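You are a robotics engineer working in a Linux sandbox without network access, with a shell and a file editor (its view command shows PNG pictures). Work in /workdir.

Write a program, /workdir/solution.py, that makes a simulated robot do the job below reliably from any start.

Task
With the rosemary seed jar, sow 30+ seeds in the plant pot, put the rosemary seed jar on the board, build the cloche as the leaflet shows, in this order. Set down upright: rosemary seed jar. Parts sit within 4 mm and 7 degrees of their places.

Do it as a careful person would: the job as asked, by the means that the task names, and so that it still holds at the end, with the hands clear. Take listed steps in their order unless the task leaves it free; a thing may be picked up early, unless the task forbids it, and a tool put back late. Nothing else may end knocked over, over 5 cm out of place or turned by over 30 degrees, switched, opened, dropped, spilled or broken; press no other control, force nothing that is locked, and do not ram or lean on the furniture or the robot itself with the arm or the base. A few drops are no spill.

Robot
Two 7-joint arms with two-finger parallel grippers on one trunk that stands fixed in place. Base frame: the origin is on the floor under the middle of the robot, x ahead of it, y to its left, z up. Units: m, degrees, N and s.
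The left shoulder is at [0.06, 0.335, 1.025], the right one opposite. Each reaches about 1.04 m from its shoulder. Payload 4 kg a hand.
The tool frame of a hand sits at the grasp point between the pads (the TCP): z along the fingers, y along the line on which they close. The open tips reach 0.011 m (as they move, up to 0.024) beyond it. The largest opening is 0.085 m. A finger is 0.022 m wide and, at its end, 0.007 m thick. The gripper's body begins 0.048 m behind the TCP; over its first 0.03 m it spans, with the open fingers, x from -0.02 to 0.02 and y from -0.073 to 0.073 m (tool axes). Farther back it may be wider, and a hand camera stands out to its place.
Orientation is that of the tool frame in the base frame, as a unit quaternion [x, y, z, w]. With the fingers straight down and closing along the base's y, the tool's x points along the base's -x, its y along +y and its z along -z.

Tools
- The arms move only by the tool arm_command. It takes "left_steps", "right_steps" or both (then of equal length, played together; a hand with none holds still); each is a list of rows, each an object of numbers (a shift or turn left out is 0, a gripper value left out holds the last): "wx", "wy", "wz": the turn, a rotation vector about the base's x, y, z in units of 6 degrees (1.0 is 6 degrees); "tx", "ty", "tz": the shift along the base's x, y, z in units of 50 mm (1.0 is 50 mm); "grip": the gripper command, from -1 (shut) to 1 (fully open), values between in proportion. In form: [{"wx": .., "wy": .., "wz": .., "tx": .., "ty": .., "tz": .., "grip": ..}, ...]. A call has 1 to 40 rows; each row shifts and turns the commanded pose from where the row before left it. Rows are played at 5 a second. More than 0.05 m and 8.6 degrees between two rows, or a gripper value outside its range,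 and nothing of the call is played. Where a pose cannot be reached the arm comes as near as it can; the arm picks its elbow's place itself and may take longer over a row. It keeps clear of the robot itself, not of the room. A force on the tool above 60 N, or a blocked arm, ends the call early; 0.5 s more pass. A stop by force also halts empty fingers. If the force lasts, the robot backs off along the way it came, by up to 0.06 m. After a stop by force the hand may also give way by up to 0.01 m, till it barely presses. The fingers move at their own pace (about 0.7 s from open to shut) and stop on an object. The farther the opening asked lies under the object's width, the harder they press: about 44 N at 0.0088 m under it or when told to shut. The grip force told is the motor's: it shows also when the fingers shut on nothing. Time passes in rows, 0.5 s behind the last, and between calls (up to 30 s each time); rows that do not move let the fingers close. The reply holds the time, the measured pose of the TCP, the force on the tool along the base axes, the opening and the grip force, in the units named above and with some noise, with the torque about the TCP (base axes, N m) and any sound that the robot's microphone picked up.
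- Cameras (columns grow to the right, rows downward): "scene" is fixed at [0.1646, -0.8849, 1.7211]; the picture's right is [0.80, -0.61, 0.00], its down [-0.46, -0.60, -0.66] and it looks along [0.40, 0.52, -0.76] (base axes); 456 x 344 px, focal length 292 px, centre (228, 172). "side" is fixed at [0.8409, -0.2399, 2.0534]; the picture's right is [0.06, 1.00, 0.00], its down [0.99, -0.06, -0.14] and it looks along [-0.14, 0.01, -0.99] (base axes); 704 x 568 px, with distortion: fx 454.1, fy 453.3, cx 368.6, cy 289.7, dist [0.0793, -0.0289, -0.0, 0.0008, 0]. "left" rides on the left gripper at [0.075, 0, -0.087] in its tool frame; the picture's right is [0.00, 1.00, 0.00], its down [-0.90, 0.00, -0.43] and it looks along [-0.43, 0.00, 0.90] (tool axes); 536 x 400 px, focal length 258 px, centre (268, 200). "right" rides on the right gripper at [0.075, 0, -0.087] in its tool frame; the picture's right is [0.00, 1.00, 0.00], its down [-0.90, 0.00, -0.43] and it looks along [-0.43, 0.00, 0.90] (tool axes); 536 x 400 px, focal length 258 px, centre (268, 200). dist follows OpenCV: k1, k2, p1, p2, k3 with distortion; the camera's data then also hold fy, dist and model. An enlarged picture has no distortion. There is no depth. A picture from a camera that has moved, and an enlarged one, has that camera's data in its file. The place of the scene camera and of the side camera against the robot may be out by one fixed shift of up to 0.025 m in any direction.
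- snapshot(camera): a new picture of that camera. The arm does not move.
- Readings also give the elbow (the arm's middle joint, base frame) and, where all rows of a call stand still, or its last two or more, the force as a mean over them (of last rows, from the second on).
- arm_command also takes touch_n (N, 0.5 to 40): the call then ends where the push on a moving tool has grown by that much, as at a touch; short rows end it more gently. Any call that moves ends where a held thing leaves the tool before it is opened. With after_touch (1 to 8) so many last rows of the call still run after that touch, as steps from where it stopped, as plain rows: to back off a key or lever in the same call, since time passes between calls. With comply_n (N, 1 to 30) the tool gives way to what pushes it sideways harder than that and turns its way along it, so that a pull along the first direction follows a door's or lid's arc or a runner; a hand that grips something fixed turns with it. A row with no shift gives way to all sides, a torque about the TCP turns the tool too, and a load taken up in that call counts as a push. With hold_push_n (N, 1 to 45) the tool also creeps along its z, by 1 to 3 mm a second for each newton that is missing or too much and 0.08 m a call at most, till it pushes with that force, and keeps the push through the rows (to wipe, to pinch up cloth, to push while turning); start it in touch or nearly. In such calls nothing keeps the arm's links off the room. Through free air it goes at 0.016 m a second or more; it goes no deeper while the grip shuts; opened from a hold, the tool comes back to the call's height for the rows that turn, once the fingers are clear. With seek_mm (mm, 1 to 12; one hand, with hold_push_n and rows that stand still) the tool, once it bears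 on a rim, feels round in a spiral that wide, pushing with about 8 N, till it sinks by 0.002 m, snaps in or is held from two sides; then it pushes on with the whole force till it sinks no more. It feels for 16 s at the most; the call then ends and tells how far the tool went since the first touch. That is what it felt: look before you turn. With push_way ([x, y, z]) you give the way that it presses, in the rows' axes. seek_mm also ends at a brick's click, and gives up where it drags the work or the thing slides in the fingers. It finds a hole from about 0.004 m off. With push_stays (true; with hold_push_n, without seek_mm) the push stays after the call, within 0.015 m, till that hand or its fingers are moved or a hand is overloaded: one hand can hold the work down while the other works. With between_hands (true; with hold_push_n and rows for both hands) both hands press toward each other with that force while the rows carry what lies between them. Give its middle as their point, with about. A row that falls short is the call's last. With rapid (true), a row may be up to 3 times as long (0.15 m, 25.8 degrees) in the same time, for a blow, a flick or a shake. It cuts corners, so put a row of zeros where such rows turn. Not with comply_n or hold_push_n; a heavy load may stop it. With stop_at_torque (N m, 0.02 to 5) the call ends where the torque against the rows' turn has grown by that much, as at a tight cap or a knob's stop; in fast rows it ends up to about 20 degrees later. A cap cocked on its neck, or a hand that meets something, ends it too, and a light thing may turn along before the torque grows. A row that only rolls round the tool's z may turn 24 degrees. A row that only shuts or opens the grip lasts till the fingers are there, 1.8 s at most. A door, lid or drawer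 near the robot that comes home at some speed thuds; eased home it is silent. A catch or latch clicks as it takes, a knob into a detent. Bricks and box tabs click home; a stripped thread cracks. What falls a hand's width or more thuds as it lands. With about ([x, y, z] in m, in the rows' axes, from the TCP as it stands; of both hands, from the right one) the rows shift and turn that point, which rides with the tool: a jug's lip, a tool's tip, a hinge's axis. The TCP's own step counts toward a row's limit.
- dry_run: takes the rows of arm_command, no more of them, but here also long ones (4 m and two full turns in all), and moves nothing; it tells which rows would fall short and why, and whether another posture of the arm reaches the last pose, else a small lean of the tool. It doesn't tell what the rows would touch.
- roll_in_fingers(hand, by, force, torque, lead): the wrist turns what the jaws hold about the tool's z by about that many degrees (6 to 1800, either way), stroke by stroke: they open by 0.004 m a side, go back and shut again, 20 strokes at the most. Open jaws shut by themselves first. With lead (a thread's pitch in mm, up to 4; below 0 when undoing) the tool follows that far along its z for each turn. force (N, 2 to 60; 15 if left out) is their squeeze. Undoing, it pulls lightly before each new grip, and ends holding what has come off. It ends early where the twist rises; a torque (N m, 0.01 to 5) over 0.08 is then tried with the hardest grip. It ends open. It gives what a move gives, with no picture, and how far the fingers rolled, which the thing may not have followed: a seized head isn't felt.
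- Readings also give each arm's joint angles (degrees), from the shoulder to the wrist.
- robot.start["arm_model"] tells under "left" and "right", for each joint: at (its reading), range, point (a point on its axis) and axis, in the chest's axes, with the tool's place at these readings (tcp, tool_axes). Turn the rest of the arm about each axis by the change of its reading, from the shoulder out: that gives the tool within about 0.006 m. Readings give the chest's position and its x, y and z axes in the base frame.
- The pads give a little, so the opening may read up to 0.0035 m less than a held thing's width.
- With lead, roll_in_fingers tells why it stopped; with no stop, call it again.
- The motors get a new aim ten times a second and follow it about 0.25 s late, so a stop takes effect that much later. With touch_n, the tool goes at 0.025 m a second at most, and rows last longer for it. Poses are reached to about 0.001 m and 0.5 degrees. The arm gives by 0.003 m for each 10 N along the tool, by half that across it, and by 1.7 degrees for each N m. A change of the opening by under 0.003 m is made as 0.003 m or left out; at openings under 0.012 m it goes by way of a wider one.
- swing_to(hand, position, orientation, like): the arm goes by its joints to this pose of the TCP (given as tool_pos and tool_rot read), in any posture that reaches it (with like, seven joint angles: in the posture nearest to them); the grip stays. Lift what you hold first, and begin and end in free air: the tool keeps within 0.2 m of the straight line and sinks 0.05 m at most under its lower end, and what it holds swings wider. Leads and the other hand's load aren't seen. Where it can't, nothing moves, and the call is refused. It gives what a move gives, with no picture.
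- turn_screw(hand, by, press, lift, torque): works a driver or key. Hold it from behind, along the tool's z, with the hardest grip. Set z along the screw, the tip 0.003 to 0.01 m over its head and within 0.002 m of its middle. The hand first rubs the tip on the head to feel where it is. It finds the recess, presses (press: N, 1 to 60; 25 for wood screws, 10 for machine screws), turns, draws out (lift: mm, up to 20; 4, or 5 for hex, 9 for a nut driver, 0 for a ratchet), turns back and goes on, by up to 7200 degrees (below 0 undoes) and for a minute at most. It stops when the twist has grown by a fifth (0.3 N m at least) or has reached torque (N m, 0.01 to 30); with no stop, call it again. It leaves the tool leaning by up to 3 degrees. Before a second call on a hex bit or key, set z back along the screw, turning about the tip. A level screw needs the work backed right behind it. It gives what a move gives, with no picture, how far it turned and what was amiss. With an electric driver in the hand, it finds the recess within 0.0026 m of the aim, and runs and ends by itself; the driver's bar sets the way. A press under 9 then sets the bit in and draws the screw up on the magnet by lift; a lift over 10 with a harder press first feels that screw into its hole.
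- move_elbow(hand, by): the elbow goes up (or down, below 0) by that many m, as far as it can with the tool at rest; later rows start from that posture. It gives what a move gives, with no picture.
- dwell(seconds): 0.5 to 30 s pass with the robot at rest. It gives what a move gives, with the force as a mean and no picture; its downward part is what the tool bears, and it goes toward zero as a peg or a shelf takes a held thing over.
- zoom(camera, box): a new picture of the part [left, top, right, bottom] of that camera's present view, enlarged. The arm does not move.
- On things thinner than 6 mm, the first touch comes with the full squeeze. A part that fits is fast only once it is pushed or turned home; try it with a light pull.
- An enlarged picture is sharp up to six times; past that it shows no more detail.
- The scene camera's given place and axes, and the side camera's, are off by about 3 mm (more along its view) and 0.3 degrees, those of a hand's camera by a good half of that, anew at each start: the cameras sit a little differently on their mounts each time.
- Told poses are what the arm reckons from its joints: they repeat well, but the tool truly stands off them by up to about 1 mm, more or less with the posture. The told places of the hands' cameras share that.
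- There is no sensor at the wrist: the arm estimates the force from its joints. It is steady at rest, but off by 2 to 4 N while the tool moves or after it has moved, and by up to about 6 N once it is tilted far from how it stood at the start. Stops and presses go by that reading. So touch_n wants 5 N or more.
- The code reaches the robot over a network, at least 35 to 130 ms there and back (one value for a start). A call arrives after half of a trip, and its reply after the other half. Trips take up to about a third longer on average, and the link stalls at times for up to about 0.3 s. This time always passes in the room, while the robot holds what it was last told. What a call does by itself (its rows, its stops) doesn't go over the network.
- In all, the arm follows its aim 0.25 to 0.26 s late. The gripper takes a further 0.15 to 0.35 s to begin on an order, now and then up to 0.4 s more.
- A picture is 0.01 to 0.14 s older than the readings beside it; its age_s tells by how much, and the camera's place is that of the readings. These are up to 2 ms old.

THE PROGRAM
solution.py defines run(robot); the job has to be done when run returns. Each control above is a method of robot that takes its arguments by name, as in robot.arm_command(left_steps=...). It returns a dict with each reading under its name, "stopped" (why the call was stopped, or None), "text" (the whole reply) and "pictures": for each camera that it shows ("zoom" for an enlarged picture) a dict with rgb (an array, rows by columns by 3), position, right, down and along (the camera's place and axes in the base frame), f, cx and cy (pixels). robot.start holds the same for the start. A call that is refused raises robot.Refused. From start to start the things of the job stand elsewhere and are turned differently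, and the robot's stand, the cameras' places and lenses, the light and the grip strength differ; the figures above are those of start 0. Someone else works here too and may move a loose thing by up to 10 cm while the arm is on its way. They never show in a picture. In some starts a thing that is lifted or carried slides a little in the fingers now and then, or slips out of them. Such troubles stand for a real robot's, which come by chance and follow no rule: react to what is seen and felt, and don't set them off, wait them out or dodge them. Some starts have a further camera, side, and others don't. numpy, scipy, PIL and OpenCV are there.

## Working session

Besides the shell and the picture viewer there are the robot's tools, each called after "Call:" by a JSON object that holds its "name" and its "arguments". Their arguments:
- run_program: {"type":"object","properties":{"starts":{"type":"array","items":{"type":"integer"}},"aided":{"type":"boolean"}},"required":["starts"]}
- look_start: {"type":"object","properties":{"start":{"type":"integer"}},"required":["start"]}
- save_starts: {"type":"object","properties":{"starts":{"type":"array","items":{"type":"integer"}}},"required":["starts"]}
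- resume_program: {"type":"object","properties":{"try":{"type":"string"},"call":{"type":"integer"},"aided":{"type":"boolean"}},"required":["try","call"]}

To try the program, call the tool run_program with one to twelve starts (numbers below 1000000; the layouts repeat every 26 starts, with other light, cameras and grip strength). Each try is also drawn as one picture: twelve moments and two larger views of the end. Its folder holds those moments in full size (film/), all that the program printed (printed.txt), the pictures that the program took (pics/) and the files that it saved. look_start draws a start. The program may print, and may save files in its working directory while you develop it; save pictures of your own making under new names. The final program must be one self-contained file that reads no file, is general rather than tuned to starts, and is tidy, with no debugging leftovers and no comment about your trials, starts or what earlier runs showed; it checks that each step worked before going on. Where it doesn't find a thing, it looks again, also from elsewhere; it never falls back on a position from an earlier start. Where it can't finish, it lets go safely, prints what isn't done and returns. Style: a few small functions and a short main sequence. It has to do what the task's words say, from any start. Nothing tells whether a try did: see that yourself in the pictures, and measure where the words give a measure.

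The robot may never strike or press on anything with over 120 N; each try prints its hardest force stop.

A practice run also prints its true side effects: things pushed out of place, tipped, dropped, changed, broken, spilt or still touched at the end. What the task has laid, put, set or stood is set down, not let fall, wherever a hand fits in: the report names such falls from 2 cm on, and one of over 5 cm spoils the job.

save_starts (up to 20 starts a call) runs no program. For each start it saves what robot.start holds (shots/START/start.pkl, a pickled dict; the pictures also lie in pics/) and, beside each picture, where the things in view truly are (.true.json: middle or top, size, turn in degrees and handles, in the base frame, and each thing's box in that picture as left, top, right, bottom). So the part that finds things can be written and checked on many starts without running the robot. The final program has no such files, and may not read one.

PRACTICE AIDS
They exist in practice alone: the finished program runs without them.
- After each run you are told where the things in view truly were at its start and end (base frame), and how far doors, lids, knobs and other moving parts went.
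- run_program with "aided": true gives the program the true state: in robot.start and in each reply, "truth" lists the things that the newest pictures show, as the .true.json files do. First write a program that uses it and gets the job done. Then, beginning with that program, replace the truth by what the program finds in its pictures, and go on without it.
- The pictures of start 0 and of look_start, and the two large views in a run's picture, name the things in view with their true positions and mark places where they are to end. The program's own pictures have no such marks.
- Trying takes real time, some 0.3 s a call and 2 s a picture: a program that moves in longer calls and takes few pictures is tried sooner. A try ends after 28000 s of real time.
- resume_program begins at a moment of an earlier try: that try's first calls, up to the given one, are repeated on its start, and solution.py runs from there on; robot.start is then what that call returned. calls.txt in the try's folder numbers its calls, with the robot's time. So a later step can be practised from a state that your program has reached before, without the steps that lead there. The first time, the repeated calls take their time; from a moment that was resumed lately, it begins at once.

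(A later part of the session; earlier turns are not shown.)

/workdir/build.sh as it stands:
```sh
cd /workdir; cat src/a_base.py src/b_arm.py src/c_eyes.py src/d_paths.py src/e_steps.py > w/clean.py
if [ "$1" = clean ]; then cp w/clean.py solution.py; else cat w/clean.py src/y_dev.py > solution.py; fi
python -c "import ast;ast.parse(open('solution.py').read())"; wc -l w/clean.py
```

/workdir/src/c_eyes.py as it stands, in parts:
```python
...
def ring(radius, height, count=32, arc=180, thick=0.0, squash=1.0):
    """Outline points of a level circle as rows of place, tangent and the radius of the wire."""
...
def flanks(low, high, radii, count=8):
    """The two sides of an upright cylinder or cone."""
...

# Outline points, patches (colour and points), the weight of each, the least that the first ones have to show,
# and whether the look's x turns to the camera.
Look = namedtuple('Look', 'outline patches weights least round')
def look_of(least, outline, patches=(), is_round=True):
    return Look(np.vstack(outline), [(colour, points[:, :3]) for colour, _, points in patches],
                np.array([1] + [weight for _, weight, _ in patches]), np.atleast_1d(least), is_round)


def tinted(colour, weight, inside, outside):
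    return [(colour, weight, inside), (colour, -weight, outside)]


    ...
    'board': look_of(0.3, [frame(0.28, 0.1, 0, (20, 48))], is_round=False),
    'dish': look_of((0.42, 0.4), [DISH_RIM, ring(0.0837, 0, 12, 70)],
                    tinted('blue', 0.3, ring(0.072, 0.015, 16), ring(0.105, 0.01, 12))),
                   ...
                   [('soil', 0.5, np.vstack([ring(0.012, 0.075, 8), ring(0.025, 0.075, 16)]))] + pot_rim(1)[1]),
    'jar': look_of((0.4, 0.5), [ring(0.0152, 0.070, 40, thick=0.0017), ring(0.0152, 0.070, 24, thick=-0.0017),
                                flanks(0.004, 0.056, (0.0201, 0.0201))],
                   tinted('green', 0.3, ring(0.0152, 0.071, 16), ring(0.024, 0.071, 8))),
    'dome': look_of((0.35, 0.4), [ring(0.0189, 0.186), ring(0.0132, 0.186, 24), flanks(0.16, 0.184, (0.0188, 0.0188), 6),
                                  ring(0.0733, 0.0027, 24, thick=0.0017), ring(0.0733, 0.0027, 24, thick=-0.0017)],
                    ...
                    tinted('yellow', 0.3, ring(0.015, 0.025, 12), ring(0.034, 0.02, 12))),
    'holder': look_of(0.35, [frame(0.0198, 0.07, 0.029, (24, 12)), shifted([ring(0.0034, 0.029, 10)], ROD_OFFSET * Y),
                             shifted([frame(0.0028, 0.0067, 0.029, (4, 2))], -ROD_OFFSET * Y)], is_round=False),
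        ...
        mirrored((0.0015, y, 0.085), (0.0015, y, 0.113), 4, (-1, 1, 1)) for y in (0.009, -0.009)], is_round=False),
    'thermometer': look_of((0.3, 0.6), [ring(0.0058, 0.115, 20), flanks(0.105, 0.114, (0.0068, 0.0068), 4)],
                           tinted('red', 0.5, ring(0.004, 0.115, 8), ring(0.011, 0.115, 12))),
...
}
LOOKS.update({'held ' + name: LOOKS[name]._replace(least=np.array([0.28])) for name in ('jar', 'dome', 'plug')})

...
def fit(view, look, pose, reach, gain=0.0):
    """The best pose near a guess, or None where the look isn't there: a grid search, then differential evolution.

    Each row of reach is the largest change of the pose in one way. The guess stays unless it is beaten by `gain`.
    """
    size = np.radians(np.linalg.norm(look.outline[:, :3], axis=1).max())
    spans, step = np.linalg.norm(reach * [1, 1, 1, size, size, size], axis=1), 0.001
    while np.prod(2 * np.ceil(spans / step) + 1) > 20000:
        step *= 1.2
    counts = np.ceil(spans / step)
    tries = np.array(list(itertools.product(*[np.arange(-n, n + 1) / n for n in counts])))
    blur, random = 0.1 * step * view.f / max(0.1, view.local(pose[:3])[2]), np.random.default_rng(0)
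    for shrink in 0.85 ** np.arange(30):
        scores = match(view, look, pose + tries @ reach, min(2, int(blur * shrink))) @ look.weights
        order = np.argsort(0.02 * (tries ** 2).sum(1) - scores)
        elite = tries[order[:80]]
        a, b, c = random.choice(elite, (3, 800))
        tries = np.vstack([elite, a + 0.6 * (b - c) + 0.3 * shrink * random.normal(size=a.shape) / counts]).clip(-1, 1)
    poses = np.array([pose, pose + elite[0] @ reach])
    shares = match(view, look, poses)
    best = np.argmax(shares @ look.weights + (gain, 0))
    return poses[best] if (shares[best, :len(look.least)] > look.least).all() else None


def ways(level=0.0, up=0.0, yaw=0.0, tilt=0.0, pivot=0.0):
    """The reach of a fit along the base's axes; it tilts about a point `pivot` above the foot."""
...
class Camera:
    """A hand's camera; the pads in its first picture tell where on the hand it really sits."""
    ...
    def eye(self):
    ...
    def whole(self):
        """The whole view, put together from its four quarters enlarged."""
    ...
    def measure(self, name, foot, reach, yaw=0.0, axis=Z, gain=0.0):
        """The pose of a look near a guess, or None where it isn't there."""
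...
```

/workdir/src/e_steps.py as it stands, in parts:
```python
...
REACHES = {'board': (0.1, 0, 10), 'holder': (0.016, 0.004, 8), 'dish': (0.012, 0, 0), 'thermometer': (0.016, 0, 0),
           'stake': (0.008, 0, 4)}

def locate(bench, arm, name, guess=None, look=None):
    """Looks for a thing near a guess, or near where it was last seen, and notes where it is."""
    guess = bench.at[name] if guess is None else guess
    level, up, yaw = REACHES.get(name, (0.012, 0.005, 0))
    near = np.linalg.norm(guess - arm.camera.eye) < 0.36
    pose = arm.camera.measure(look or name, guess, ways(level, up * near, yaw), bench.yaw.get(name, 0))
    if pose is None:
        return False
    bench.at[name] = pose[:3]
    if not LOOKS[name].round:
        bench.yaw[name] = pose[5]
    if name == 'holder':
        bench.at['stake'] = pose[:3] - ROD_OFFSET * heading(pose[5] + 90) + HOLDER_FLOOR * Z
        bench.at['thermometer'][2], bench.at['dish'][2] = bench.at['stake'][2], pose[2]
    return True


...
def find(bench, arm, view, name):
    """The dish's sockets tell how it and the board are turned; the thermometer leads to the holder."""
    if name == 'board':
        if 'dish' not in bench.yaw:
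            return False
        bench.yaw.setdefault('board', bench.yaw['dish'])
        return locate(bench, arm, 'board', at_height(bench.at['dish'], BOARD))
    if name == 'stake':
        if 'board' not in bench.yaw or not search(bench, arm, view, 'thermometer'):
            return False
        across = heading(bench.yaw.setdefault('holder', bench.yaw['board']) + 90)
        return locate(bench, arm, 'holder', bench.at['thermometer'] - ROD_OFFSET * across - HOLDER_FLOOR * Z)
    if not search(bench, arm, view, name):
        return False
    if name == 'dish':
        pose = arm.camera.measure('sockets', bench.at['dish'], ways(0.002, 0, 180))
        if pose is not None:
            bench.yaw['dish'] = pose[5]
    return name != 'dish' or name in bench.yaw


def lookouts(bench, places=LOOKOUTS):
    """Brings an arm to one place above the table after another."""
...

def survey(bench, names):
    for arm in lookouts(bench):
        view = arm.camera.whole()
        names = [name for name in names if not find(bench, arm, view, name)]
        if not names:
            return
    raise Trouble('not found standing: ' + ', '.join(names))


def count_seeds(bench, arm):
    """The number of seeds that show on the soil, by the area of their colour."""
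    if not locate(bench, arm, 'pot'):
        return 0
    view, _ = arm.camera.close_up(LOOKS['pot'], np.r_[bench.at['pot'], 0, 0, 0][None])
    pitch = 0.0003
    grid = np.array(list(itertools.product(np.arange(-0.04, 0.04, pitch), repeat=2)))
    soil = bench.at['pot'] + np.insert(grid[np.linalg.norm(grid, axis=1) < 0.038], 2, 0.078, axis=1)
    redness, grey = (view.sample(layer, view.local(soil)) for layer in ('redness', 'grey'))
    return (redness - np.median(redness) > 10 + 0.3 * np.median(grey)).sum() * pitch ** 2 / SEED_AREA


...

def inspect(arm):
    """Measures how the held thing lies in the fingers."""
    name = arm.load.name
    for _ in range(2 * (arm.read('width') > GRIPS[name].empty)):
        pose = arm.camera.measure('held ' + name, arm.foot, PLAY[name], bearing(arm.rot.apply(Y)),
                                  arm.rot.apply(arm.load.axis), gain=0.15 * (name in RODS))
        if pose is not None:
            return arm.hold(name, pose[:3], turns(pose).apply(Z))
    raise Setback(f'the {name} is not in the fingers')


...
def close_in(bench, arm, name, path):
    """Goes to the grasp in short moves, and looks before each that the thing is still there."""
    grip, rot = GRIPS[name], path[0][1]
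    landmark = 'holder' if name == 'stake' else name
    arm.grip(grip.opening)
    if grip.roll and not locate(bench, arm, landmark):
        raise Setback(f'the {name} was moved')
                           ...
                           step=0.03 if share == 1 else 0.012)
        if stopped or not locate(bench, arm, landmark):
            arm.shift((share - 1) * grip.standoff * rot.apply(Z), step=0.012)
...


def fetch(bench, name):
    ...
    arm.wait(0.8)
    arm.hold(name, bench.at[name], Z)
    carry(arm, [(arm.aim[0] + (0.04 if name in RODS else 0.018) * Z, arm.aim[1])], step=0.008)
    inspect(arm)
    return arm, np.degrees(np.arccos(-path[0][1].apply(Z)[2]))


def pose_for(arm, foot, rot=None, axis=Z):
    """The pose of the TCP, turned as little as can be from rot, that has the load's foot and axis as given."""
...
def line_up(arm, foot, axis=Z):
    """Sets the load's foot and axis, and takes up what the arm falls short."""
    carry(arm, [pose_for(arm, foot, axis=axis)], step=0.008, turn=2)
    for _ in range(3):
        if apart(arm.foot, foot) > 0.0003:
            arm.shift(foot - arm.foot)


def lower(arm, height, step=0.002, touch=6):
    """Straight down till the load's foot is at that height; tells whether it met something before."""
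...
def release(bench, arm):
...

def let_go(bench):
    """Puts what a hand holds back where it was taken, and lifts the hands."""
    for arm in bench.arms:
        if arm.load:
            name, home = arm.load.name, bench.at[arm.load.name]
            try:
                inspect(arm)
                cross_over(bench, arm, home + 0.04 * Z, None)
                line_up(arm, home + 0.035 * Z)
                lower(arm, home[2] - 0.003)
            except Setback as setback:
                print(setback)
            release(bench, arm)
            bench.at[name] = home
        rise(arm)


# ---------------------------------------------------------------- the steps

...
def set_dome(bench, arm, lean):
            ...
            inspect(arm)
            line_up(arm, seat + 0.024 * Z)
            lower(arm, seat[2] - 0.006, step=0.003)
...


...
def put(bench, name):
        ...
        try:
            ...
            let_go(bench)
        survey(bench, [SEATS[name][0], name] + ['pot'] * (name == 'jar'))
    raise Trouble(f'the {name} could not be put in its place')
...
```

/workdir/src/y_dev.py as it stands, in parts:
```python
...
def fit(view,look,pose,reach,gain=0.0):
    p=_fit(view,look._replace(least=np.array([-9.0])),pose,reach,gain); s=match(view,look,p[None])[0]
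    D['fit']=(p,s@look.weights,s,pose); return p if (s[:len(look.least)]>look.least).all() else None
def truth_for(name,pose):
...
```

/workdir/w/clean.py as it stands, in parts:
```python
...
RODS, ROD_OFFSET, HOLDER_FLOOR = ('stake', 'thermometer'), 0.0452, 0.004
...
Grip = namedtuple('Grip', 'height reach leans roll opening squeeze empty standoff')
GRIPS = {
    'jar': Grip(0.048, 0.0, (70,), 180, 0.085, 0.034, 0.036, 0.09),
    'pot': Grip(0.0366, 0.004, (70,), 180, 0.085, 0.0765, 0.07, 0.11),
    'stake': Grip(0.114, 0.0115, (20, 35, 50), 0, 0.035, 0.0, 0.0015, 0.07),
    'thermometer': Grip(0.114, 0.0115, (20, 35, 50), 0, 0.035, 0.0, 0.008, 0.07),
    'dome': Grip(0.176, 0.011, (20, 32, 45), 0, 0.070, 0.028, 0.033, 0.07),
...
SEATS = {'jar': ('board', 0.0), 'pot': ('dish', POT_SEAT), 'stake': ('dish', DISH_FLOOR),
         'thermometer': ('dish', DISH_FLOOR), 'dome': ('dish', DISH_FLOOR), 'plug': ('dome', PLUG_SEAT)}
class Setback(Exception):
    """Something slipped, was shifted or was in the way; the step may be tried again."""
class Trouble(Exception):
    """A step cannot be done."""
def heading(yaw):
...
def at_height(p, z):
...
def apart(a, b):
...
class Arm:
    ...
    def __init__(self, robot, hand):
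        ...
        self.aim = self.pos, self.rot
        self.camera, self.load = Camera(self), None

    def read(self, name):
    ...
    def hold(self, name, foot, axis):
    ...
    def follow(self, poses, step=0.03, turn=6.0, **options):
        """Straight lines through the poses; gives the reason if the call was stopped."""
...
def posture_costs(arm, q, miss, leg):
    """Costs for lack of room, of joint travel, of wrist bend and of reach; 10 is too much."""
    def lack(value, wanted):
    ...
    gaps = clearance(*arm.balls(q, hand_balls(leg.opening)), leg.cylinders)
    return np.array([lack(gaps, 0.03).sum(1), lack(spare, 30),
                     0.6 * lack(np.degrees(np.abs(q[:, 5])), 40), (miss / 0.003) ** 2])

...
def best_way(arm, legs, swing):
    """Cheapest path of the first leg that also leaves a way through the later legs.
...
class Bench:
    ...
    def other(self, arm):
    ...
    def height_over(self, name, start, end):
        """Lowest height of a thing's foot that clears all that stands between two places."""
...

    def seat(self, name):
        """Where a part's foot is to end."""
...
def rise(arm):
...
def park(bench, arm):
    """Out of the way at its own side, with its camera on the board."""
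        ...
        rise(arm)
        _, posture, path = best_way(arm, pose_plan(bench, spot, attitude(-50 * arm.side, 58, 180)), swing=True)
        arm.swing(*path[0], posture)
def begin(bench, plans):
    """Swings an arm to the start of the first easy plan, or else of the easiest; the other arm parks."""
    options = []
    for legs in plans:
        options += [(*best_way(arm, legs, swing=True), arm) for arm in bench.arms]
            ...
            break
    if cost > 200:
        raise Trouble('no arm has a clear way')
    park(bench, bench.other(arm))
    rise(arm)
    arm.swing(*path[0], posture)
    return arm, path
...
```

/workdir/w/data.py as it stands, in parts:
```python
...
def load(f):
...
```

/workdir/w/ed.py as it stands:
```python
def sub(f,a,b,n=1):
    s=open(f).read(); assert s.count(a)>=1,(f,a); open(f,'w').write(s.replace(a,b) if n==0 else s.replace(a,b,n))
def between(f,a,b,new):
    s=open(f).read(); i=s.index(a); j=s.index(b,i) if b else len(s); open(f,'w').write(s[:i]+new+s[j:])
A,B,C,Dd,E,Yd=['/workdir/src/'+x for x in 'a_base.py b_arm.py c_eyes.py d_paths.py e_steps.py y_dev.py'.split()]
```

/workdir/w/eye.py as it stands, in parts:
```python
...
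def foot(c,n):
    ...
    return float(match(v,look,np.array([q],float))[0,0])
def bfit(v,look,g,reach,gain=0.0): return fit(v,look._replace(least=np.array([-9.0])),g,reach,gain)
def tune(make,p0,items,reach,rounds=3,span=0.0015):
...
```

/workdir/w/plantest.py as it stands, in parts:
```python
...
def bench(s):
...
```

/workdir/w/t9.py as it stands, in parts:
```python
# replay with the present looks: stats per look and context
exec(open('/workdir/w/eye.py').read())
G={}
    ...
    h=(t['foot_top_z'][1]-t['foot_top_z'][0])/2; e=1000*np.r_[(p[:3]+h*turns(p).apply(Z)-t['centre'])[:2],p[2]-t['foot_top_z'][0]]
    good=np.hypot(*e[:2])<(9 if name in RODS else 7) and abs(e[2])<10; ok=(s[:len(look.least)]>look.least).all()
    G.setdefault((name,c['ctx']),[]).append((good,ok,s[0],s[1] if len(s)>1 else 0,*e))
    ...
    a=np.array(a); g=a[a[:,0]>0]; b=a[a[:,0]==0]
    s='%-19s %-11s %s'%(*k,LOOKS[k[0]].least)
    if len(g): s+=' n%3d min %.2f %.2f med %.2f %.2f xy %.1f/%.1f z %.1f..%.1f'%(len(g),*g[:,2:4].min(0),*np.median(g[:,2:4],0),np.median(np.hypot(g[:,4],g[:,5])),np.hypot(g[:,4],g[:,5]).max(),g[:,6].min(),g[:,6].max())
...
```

View /workdir/w/o.png

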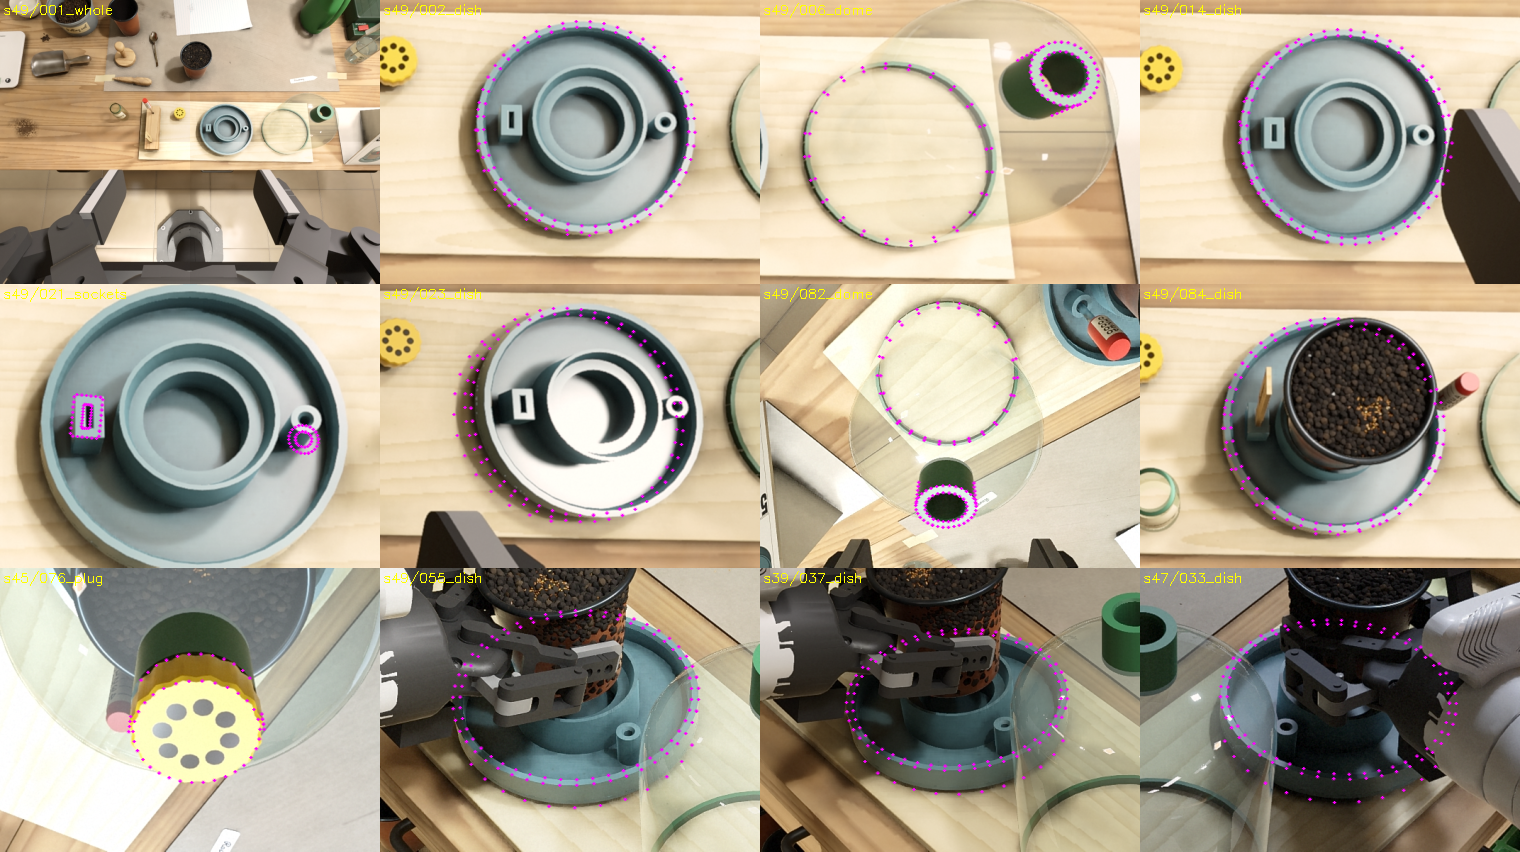

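```bash
cd /workdir; cp -r src w/src_021; cat > w/p.py <<'EOF'
exec(open('/workdir/w/ed.py').read())
sub(A,"'stake': Grip(0.114, 0.0115, (20, 35, 50)","'stake': Grip(0.114, 0.0115, (20, 35)")
# arm
sub(B,"self.camera, self.load = Camera(self), None","self.camera, self.load, self.taken_as = Camera(self), None, None")
sub(B,'''    """Costs for lack of room, of joint travel, of wrist bend and of reach; 10 is too much."""''','''    """Costs for lack of room, of joint travel, of bend in elbow and wrist, and of reach; 10 is too much."""''')
sub(B,'''    return np.array([lack(gaps, 0.03).sum(1), lack(spare, 30),
''','''    return np.array([lack(gaps, 0.03).sum(1), lack(spare, 30), 2 * lack(np.degrees(q[:, 3]), 55),
''')
# looks
sub(C,'''# Outline points, patches (colour and points), the weight of each, the least that the first ones have to show,
# and whether the look's x turns to the camera.''','''# Outline points, patches (colour and points), the weight of each, and whether the look's x turns to the camera.
# Each row of `least` is enough to accept it: a share of the outline and of the first patch, which glare may wash out.''')
sub(C,"np.atleast_1d(least), is_round)","np.atleast_2d(least), is_round)")
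sub(C,"'dish': look_of((0.42, 0.4), ","'dish': look_of([(0.42, 0.3), (0.54, 0)], ")
sub(C,"'jar': look_of((0.4, 0.5), [ring(0.0152, 0.070, 40, thick=0.0017), ring(0.0152, 0.070, 24, thick=-0.0017),\n                                flanks(0.004, 0.056, (0.0201, 0.0201))],",
 "'jar': look_of([(0.4, 0.5), (0.58, 0)],\n                   [ring(0.0152, 0.070, 40, thick=0.0017), ring(0.0152, 0.070, 24, thick=-0.0017),\n                    flanks(0.004, 0.056, (0.0201, 0.0201))],")
between(C,"    'dome': look_of(","    'holder': look_of(","""    'dome': look_of([(0.35, 0.3), (0.5, 0)],
                    [ring(0.0189, 0.186), ring(0.0132, 0.186, 24), flanks(0.16, 0.184, (0.0188, 0.0188), 6),
                     ring(0.0733, 0.0027, 24, thick=0.0017), ring(0.0733, 0.0027, 24, thick=-0.0017)],
                    tinted('green', 0.3, [ring(0.016, 0.186, 12), ring(0.018, 0.176, 6, 50)], ring(0.035, 0.18, 12))),
    'plug': look_of([(0.35, 0.3), (0.56, 0)],
                    [ring(0.0177, 0.025), flanks(0.014, 0.024, (0.0188, 0.0188), 4), ring(0.0188, 0.0128, 12, 60)],
                    tinted('yellow', 0.3, [ring(0.015, 0.025, 12), ring(0.018, 0.019, 6, 50)], ring(0.034, 0.02, 12))),
""")
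sub(C,"'thermometer': look_of((0.3, 0.6), [ring","'thermometer': look_of([(0.3, 0.6), (0.55, 0)],\n                           [ring")
sub(C,"    return [(colour, weight, inside), (colour, -weight, outside)]","    return [(colour, weight, np.vstack(inside)), (colour, -weight, outside)]")
sub(C,"least=np.array([0.28])","least=np.array([[0.28]])")
sub(C,"    return poses[best] if (shares[best, :len(look.least)] > look.least).all() else None","    return poses[best] if (shares[best, :look.least.shape[1]] >= look.least).all(1).any() else None")
# paths
sub(Dd,'''    def seat(self, name):''','''    def hole(self, name):
        """Where a rod's foot stands in the holder."""
        across = heading(self.yaw['holder'] + 90) * (1 if name == 'thermometer' else -1)
        return self.at['holder'] + ROD_OFFSET * across + HOLDER_FLOOR * Z

    def seat(self, name):''')
sub(Dd,"""        rise(arm)
        _, posture""","""        _, posture""")
between(Dd,"    options = []\n","    if cost > 200",'''    for arm in bench.arms:
        rise(arm)
    options = []
    for rank, legs in enumerate(plans):
        for arm in bench.arms:
            cost, posture, path = best_way(arm, legs, swing=True)
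            options.append((cost + 3 * rank, posture, path, arm))
        cost, posture, path, arm = min(options, key=lambda option: option[0])
        if cost < 5:
            break
''')
sub(Dd,"""    park(bench, bench.other(arm))
    rise(arm)
""","""    park(bench, bench.other(arm))
""")
# steps
between(E,"def locate(","    if pose is None:",'''def locate(bench, arm, name, guess=None, look=None, leeway=1.0):
    """Looks for a thing near a guess, or near where it was last seen, and notes where it is."""
    guess = bench.at[name] if guess is None else guess
    level, up, yaw = REACHES.get(name, (0.012, 0.005, 0))
    near = np.linalg.norm(guess - arm.camera.eye) < 0.36
    pose = arm.camera.measure(look or name, guess, leeway * ways(level, up * near, yaw), bench.yaw.get(name, 0))
''')
sub(E,"        bench.at['stake'] = pose[:3] - ROD_OFFSET * heading(pose[5] + 90) + HOLDER_FLOOR * Z\n","        bench.at['stake'] = bench.hole('stake')\n")
sub(E,"ways(0.002, 0, 180)","ways(0.004, 0, 180)")
between(E,"def survey(","def count_seeds",'''def survey(bench, names, optional=()):
    """Finds things, from as many lookouts as it takes."""
    missing = [*optional, *names]
    for arm in lookouts(bench):
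        view = arm.camera.whole()
        missing = [name for name in missing if not find(bench, arm, view, name)]
        if not missing:
            break
    if set(missing) & set(names):
        raise Trouble('not found standing: ' + ', '.join(missing))


''')
sub(E,"        if stopped or not locate(bench, arm, landmark):","        if stopped or not locate(bench, arm, landmark, leeway=1 if share == 1 else 0.3):")
sub(E,"""    arm.hold(name, bench.at[name], Z)
""","""    arm.hold(name, bench.at[name], Z)
    arm.taken_as = path[0][1]
""")
sub(E,"""    for _ in range(3):
        if apart(arm.foot, foot) > 0.0003:
""","""    for _ in range(3):
        if apart(arm.pos, arm.aim[0]) > 0.004:
            raise Setback('the arm falls short')
        if apart(arm.foot, foot) > 0.0003:
""")
between(E,"def let_go(","# ---------------------------------------------------------------- the steps",'''def put_back(bench, arm, home):
    """The load may have slid unseen, so it goes back high and comes down by touch."""
    height = max(arm.foot[2], bench.height_over(arm.load.name, arm.foot, home)) + 0.03
    way = [pose_for(arm, at_height(arm.foot, height)), pose_for(arm, at_height(home, height), arm.taken_as),
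           pose_for(arm, home + 0.04 * Z, arm.taken_as)]
    for pose in way:
        for _ in range(3):
            if not arm.follow([pose], step=0.015, turn=3):
                break
    lower(arm, home[2] - 0.003, step=0.003)


def let_go(bench):
    """Puts what a hand may still hold back where it was taken, and lifts the hands."""
    for arm in bench.arms:
        if arm.load:
            name = arm.load.name
            home = bench.hole(name) if name in RODS else bench.at[name]
            if arm.read('width') > GRIPS[name].empty:
                put_back(bench, arm, home)
            release(bench, arm)
            bench.at[name] = home
        rise(arm)


''')
sub(E,"raise Setback(f'the {name} is not in the fingers')","raise Setback(f'the {name} has slipped')")
sub(E,"""            inspect(arm)
            line_up(arm, seat + 0.024 * Z)""","""            line_up(arm, seat + 0.024 * Z)""")
sub(E,"survey(bench, [SEATS[name][0], name] + ['pot'] * (name == 'jar'))","survey(bench, [name], optional=['pot' if name == 'jar' else SEATS[name][0]])")
sub(Yd,"least=np.array([-9.0])","least=np.array([[-9.0]])")
sub(Yd,"return p if (s[:len(look.least)]>look.least).all() else None","return p if (s[:look.least.shape[1]]>=look.least).all(1).any() else None")
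sub('/workdir/w/eye.py',"least=np.array([-9.0])","least=np.array([[-9.0]])")
sub('/workdir/w/t9.py',"ok=(s[:len(look.least)]>look.least).all()","ok=(s[:look.least.shape[1]]>=look.least).all(1).any()")
sub('/workdir/w/t9.py',"LOOKS[k[0]].least)","LOOKS[k[0]].least.ravel())")
EOF
python w/p.py && sh build.sh && (python w/t9.py '02[01]*' dome plug held-plug > w/a.txt 2>&1 &  python w/t9.py '02[01]*' jar thermometer dish > w/b.txt 2>&1; wait; cut -c1-190 w/a.txt w/b.txt)
```

```text
1109 w/clean.py
   020_s37/073_dome good [0.39 0.  ] [ 6.52 -0.62 -1.77]
   020_s37/082_dome good [0.38 0.  ] [-0.56 -2.63 -1.77]
   020_s37/091_dome good [0.31 0.18] [ 2.97 -0.22 -1.77]
   020_s37/100_dome good [0.32 0.15] [ 2.58 -2.92 -1.77]
   020_s37/109_dome good [0.19 0.67] [-1.16 -5.04 -1.77]
dome                close_in    [0.35 0.3  0.5  0.  ] n 85 min 0.43 0.06 med 0.68 0.85 xy 0.8/2.5 z -2.8..0.8
dome                search      [0.35 0.3  0.5  0.  ] n 36 min 0.19 0.00 med 0.64 0.77 xy 1.9/6.5 z -7.7..0.0  BAD n21 max 0.28 0.90
dome                sits        [0.35 0.3  0.5  0.  ] n 19 min 0.48 0.70 med 0.55 0.81 xy 0.7/1.7 z -1.8..0.8
held dome           inspect     [0.28] n 30 min 0.39 0.57 med 0.53 0.73 xy 1.1/1.9 z -2.2..1.3
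held dome           None        [0.28] n  9 min 0.37 0.14 med 0.42 0.42 xy 0.4/1.1 z -1.2..0.1
held plug           inspect     [0.28] n 60 min 0.38 0.36 med 0.47 0.76 xy 0.6/1.3 z -1.7..1.1
plug                close_in    [0.35 0.3  0.56 0.  ] n 84 min 0.42 0.45 med 0.53 0.88 xy 0.7/1.8 z -1.6..0.7
plug                search      [0.35 0.3  0.56 0.  ] n 26 min 0.53 0.96 med 0.58 1.00 xy 1.5/4.6 z -1.0..0.0  BAD n20 max 0.50 1.00
plug                sits        [0.35 0.3  0.56 0.  ] n 20 min 0.41 0.34 med 0.55 0.84 xy 0.7/2.0 z -1.0..0.9
   020_s36/062_thermometer bad [0.35 0.94] [-87.34  65.89  16.9 ]
   020_s36/072_thermometer bad [0.36 0.93] [-86.55  66.32  16.9 ]
   020_s36/077_thermometer bad [0.35 0.96] [-86.34  66.64  16.9 ]
   020_s28/034_dish good [0.38 0.45] [ 0.92 -4.39  0.  ]
   020_s28/038_dish good [0.38 0.39] [ 1.12 -4.43  0.  ]
   020_s29/032_dish good [0.31 0.29] [1.1  2.17 0.  ]
   020_s29/035_dish good [0.3  0.29] [1.03 2.4  0.  ]
   020_s30/033_dish good [0.44 0.29] [1.11 4.99 0.  ]
   020_s31/033_dish good [0.49 0.29] [-1.44 -1.83  0.  ]
   020_s33/032_dish good [0.33 0.41] [2.35 3.8  0.  ]
   020_s34/032_dish good [0.4  0.62] [-2.87  0.61  0.  ]
   020_s36/032_dish good [0.36 0.34] [1.64 6.8  0.  ]
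   021_s38/033_dish good [0.29 0.19] [-0.54 -0.58  0.  ]
   021_s38/053_dish bad [0.45 0.75] [-1.3   8.17  8.13]
   021_s38/073_dish bad [0.45 0.75] [-1.29  8.58  8.13]
   021_s39/037_dish good [0.48 0.25] [-0.9  -1.17  0.  ]
   021_s39/039_dish good [0.47 0.25] [-0.78 -1.08  0.  ]
   021_s42/032_dish good [0.42 0.37] [-1.23  1.05  0.  ]
   021_s42/035_dish good [0.42 0.36] [-1.21  1.07  0.  ]
   021_s43/032_dish good [0.37 0.48] [-1.42 -1.35  0.  ]
   021_s43/036_dish good [0.39 0.5 ] [-1.37 -1.25  0.  ]
   021_s44/032_dish good [0.38 0.43] [2.31 1.34 0.  ]
   021_s44/034_dish good [0.37 0.39] [2.34 1.3  0.  ]
   021_s44/071_dish good [0.52 0.2 ] [ 1.62  1.31 -0.86]
   021_s45/032_dish good [0.4  0.32] [-0.39  0.31  0.  ]
   021_s45/036_dish good [0.4  0.34] [-0.39  0.16  0.  ]
   021_s46/081_dish good [0.53 0.28] [ 1.04 -0.37  0.21]
   021_s47/033_dish good [0.28 0.28] [-1.44  1.38  0.  ]
   021_s47/037_dish good [0.28 0.24] [-1.41  1.35  0.  ]
   021_s47/061_dish good [0.37 0.68] [0.33 5.35 7.32]
   021_s47/077_dish good [0.4  0.41] [-2.   -0.46  7.32]
   021_s47/084_dish good [0.38 0.61] [-2.42  2.31  7.32]
   021_s47/091_dish good [0.34 0.69] [-2.12 -1.57  7.32]
   021_s48/032_dish good [0.36 0.33] [-1.79 -1.79  0.  ]
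   021_s48/035_dish good [0.37 0.34] [-1.9  -1.73  0.  ]
dish                search      [0.42 0.3  0.54 0.  ] n 69 min 0.28 0.00 med 0.65 0.50 xy 1.8/6.8 z -2.2..7.3  BAD n98 max 0.46 0.99
dish                watch       [0.42 0.3  0.54 0.  ] n 23 min 0.28 0.19 med 0.42 0.37 xy 2.8/7.0 z 0.0..0.0
held jar            inspect     [0.28] n 72 min 0.56 0.67 med 0.61 0.93 xy 0.9/2.1 z -1.8..2.3
jar                 close_in    [0.4  0.5  0.58 0.  ] n120 min 0.52 0.53 med 0.66 0.86 xy 1.0/3.3 z -3.7..3.0
jar                 search      [0.4  0.5  0.58 0.  ] n 25 min 0.67 0.49 med 0.71 0.80 xy 3.2/4.8 z 3.0..3.0  BAD n4 max 0.37 0.87
jar                 sits        [0.4  0.5  0.58 0.  ] n 26 min 0.57 0.55 med 0.64 0.91 xy 1.0/2.8 z -4.0..1.0
thermometer         close_in    [0.3  0.6  0.55 0.  ] n 84 min 0.42 1.00 med 0.56 1.00 xy 3.5/8.1 z -1.2..2.5  BAD n3 max 0.21 0.75
thermometer         search      [0.3  0.6  0.55 0.  ] n 45 min 0.55 0.70 med 0.67 1.00 xy 4.2/8.7 z -1.0..9.1  BAD n22 max 0.45 1.00
thermometer         sits        [0.3  0.6  0.55 0.  ] n 19 min 0.37 0.75 med 0.65 1.00 xy 3.5/7.0 z -1.2..1.2  BAD n3 max 0.21 0.75
```

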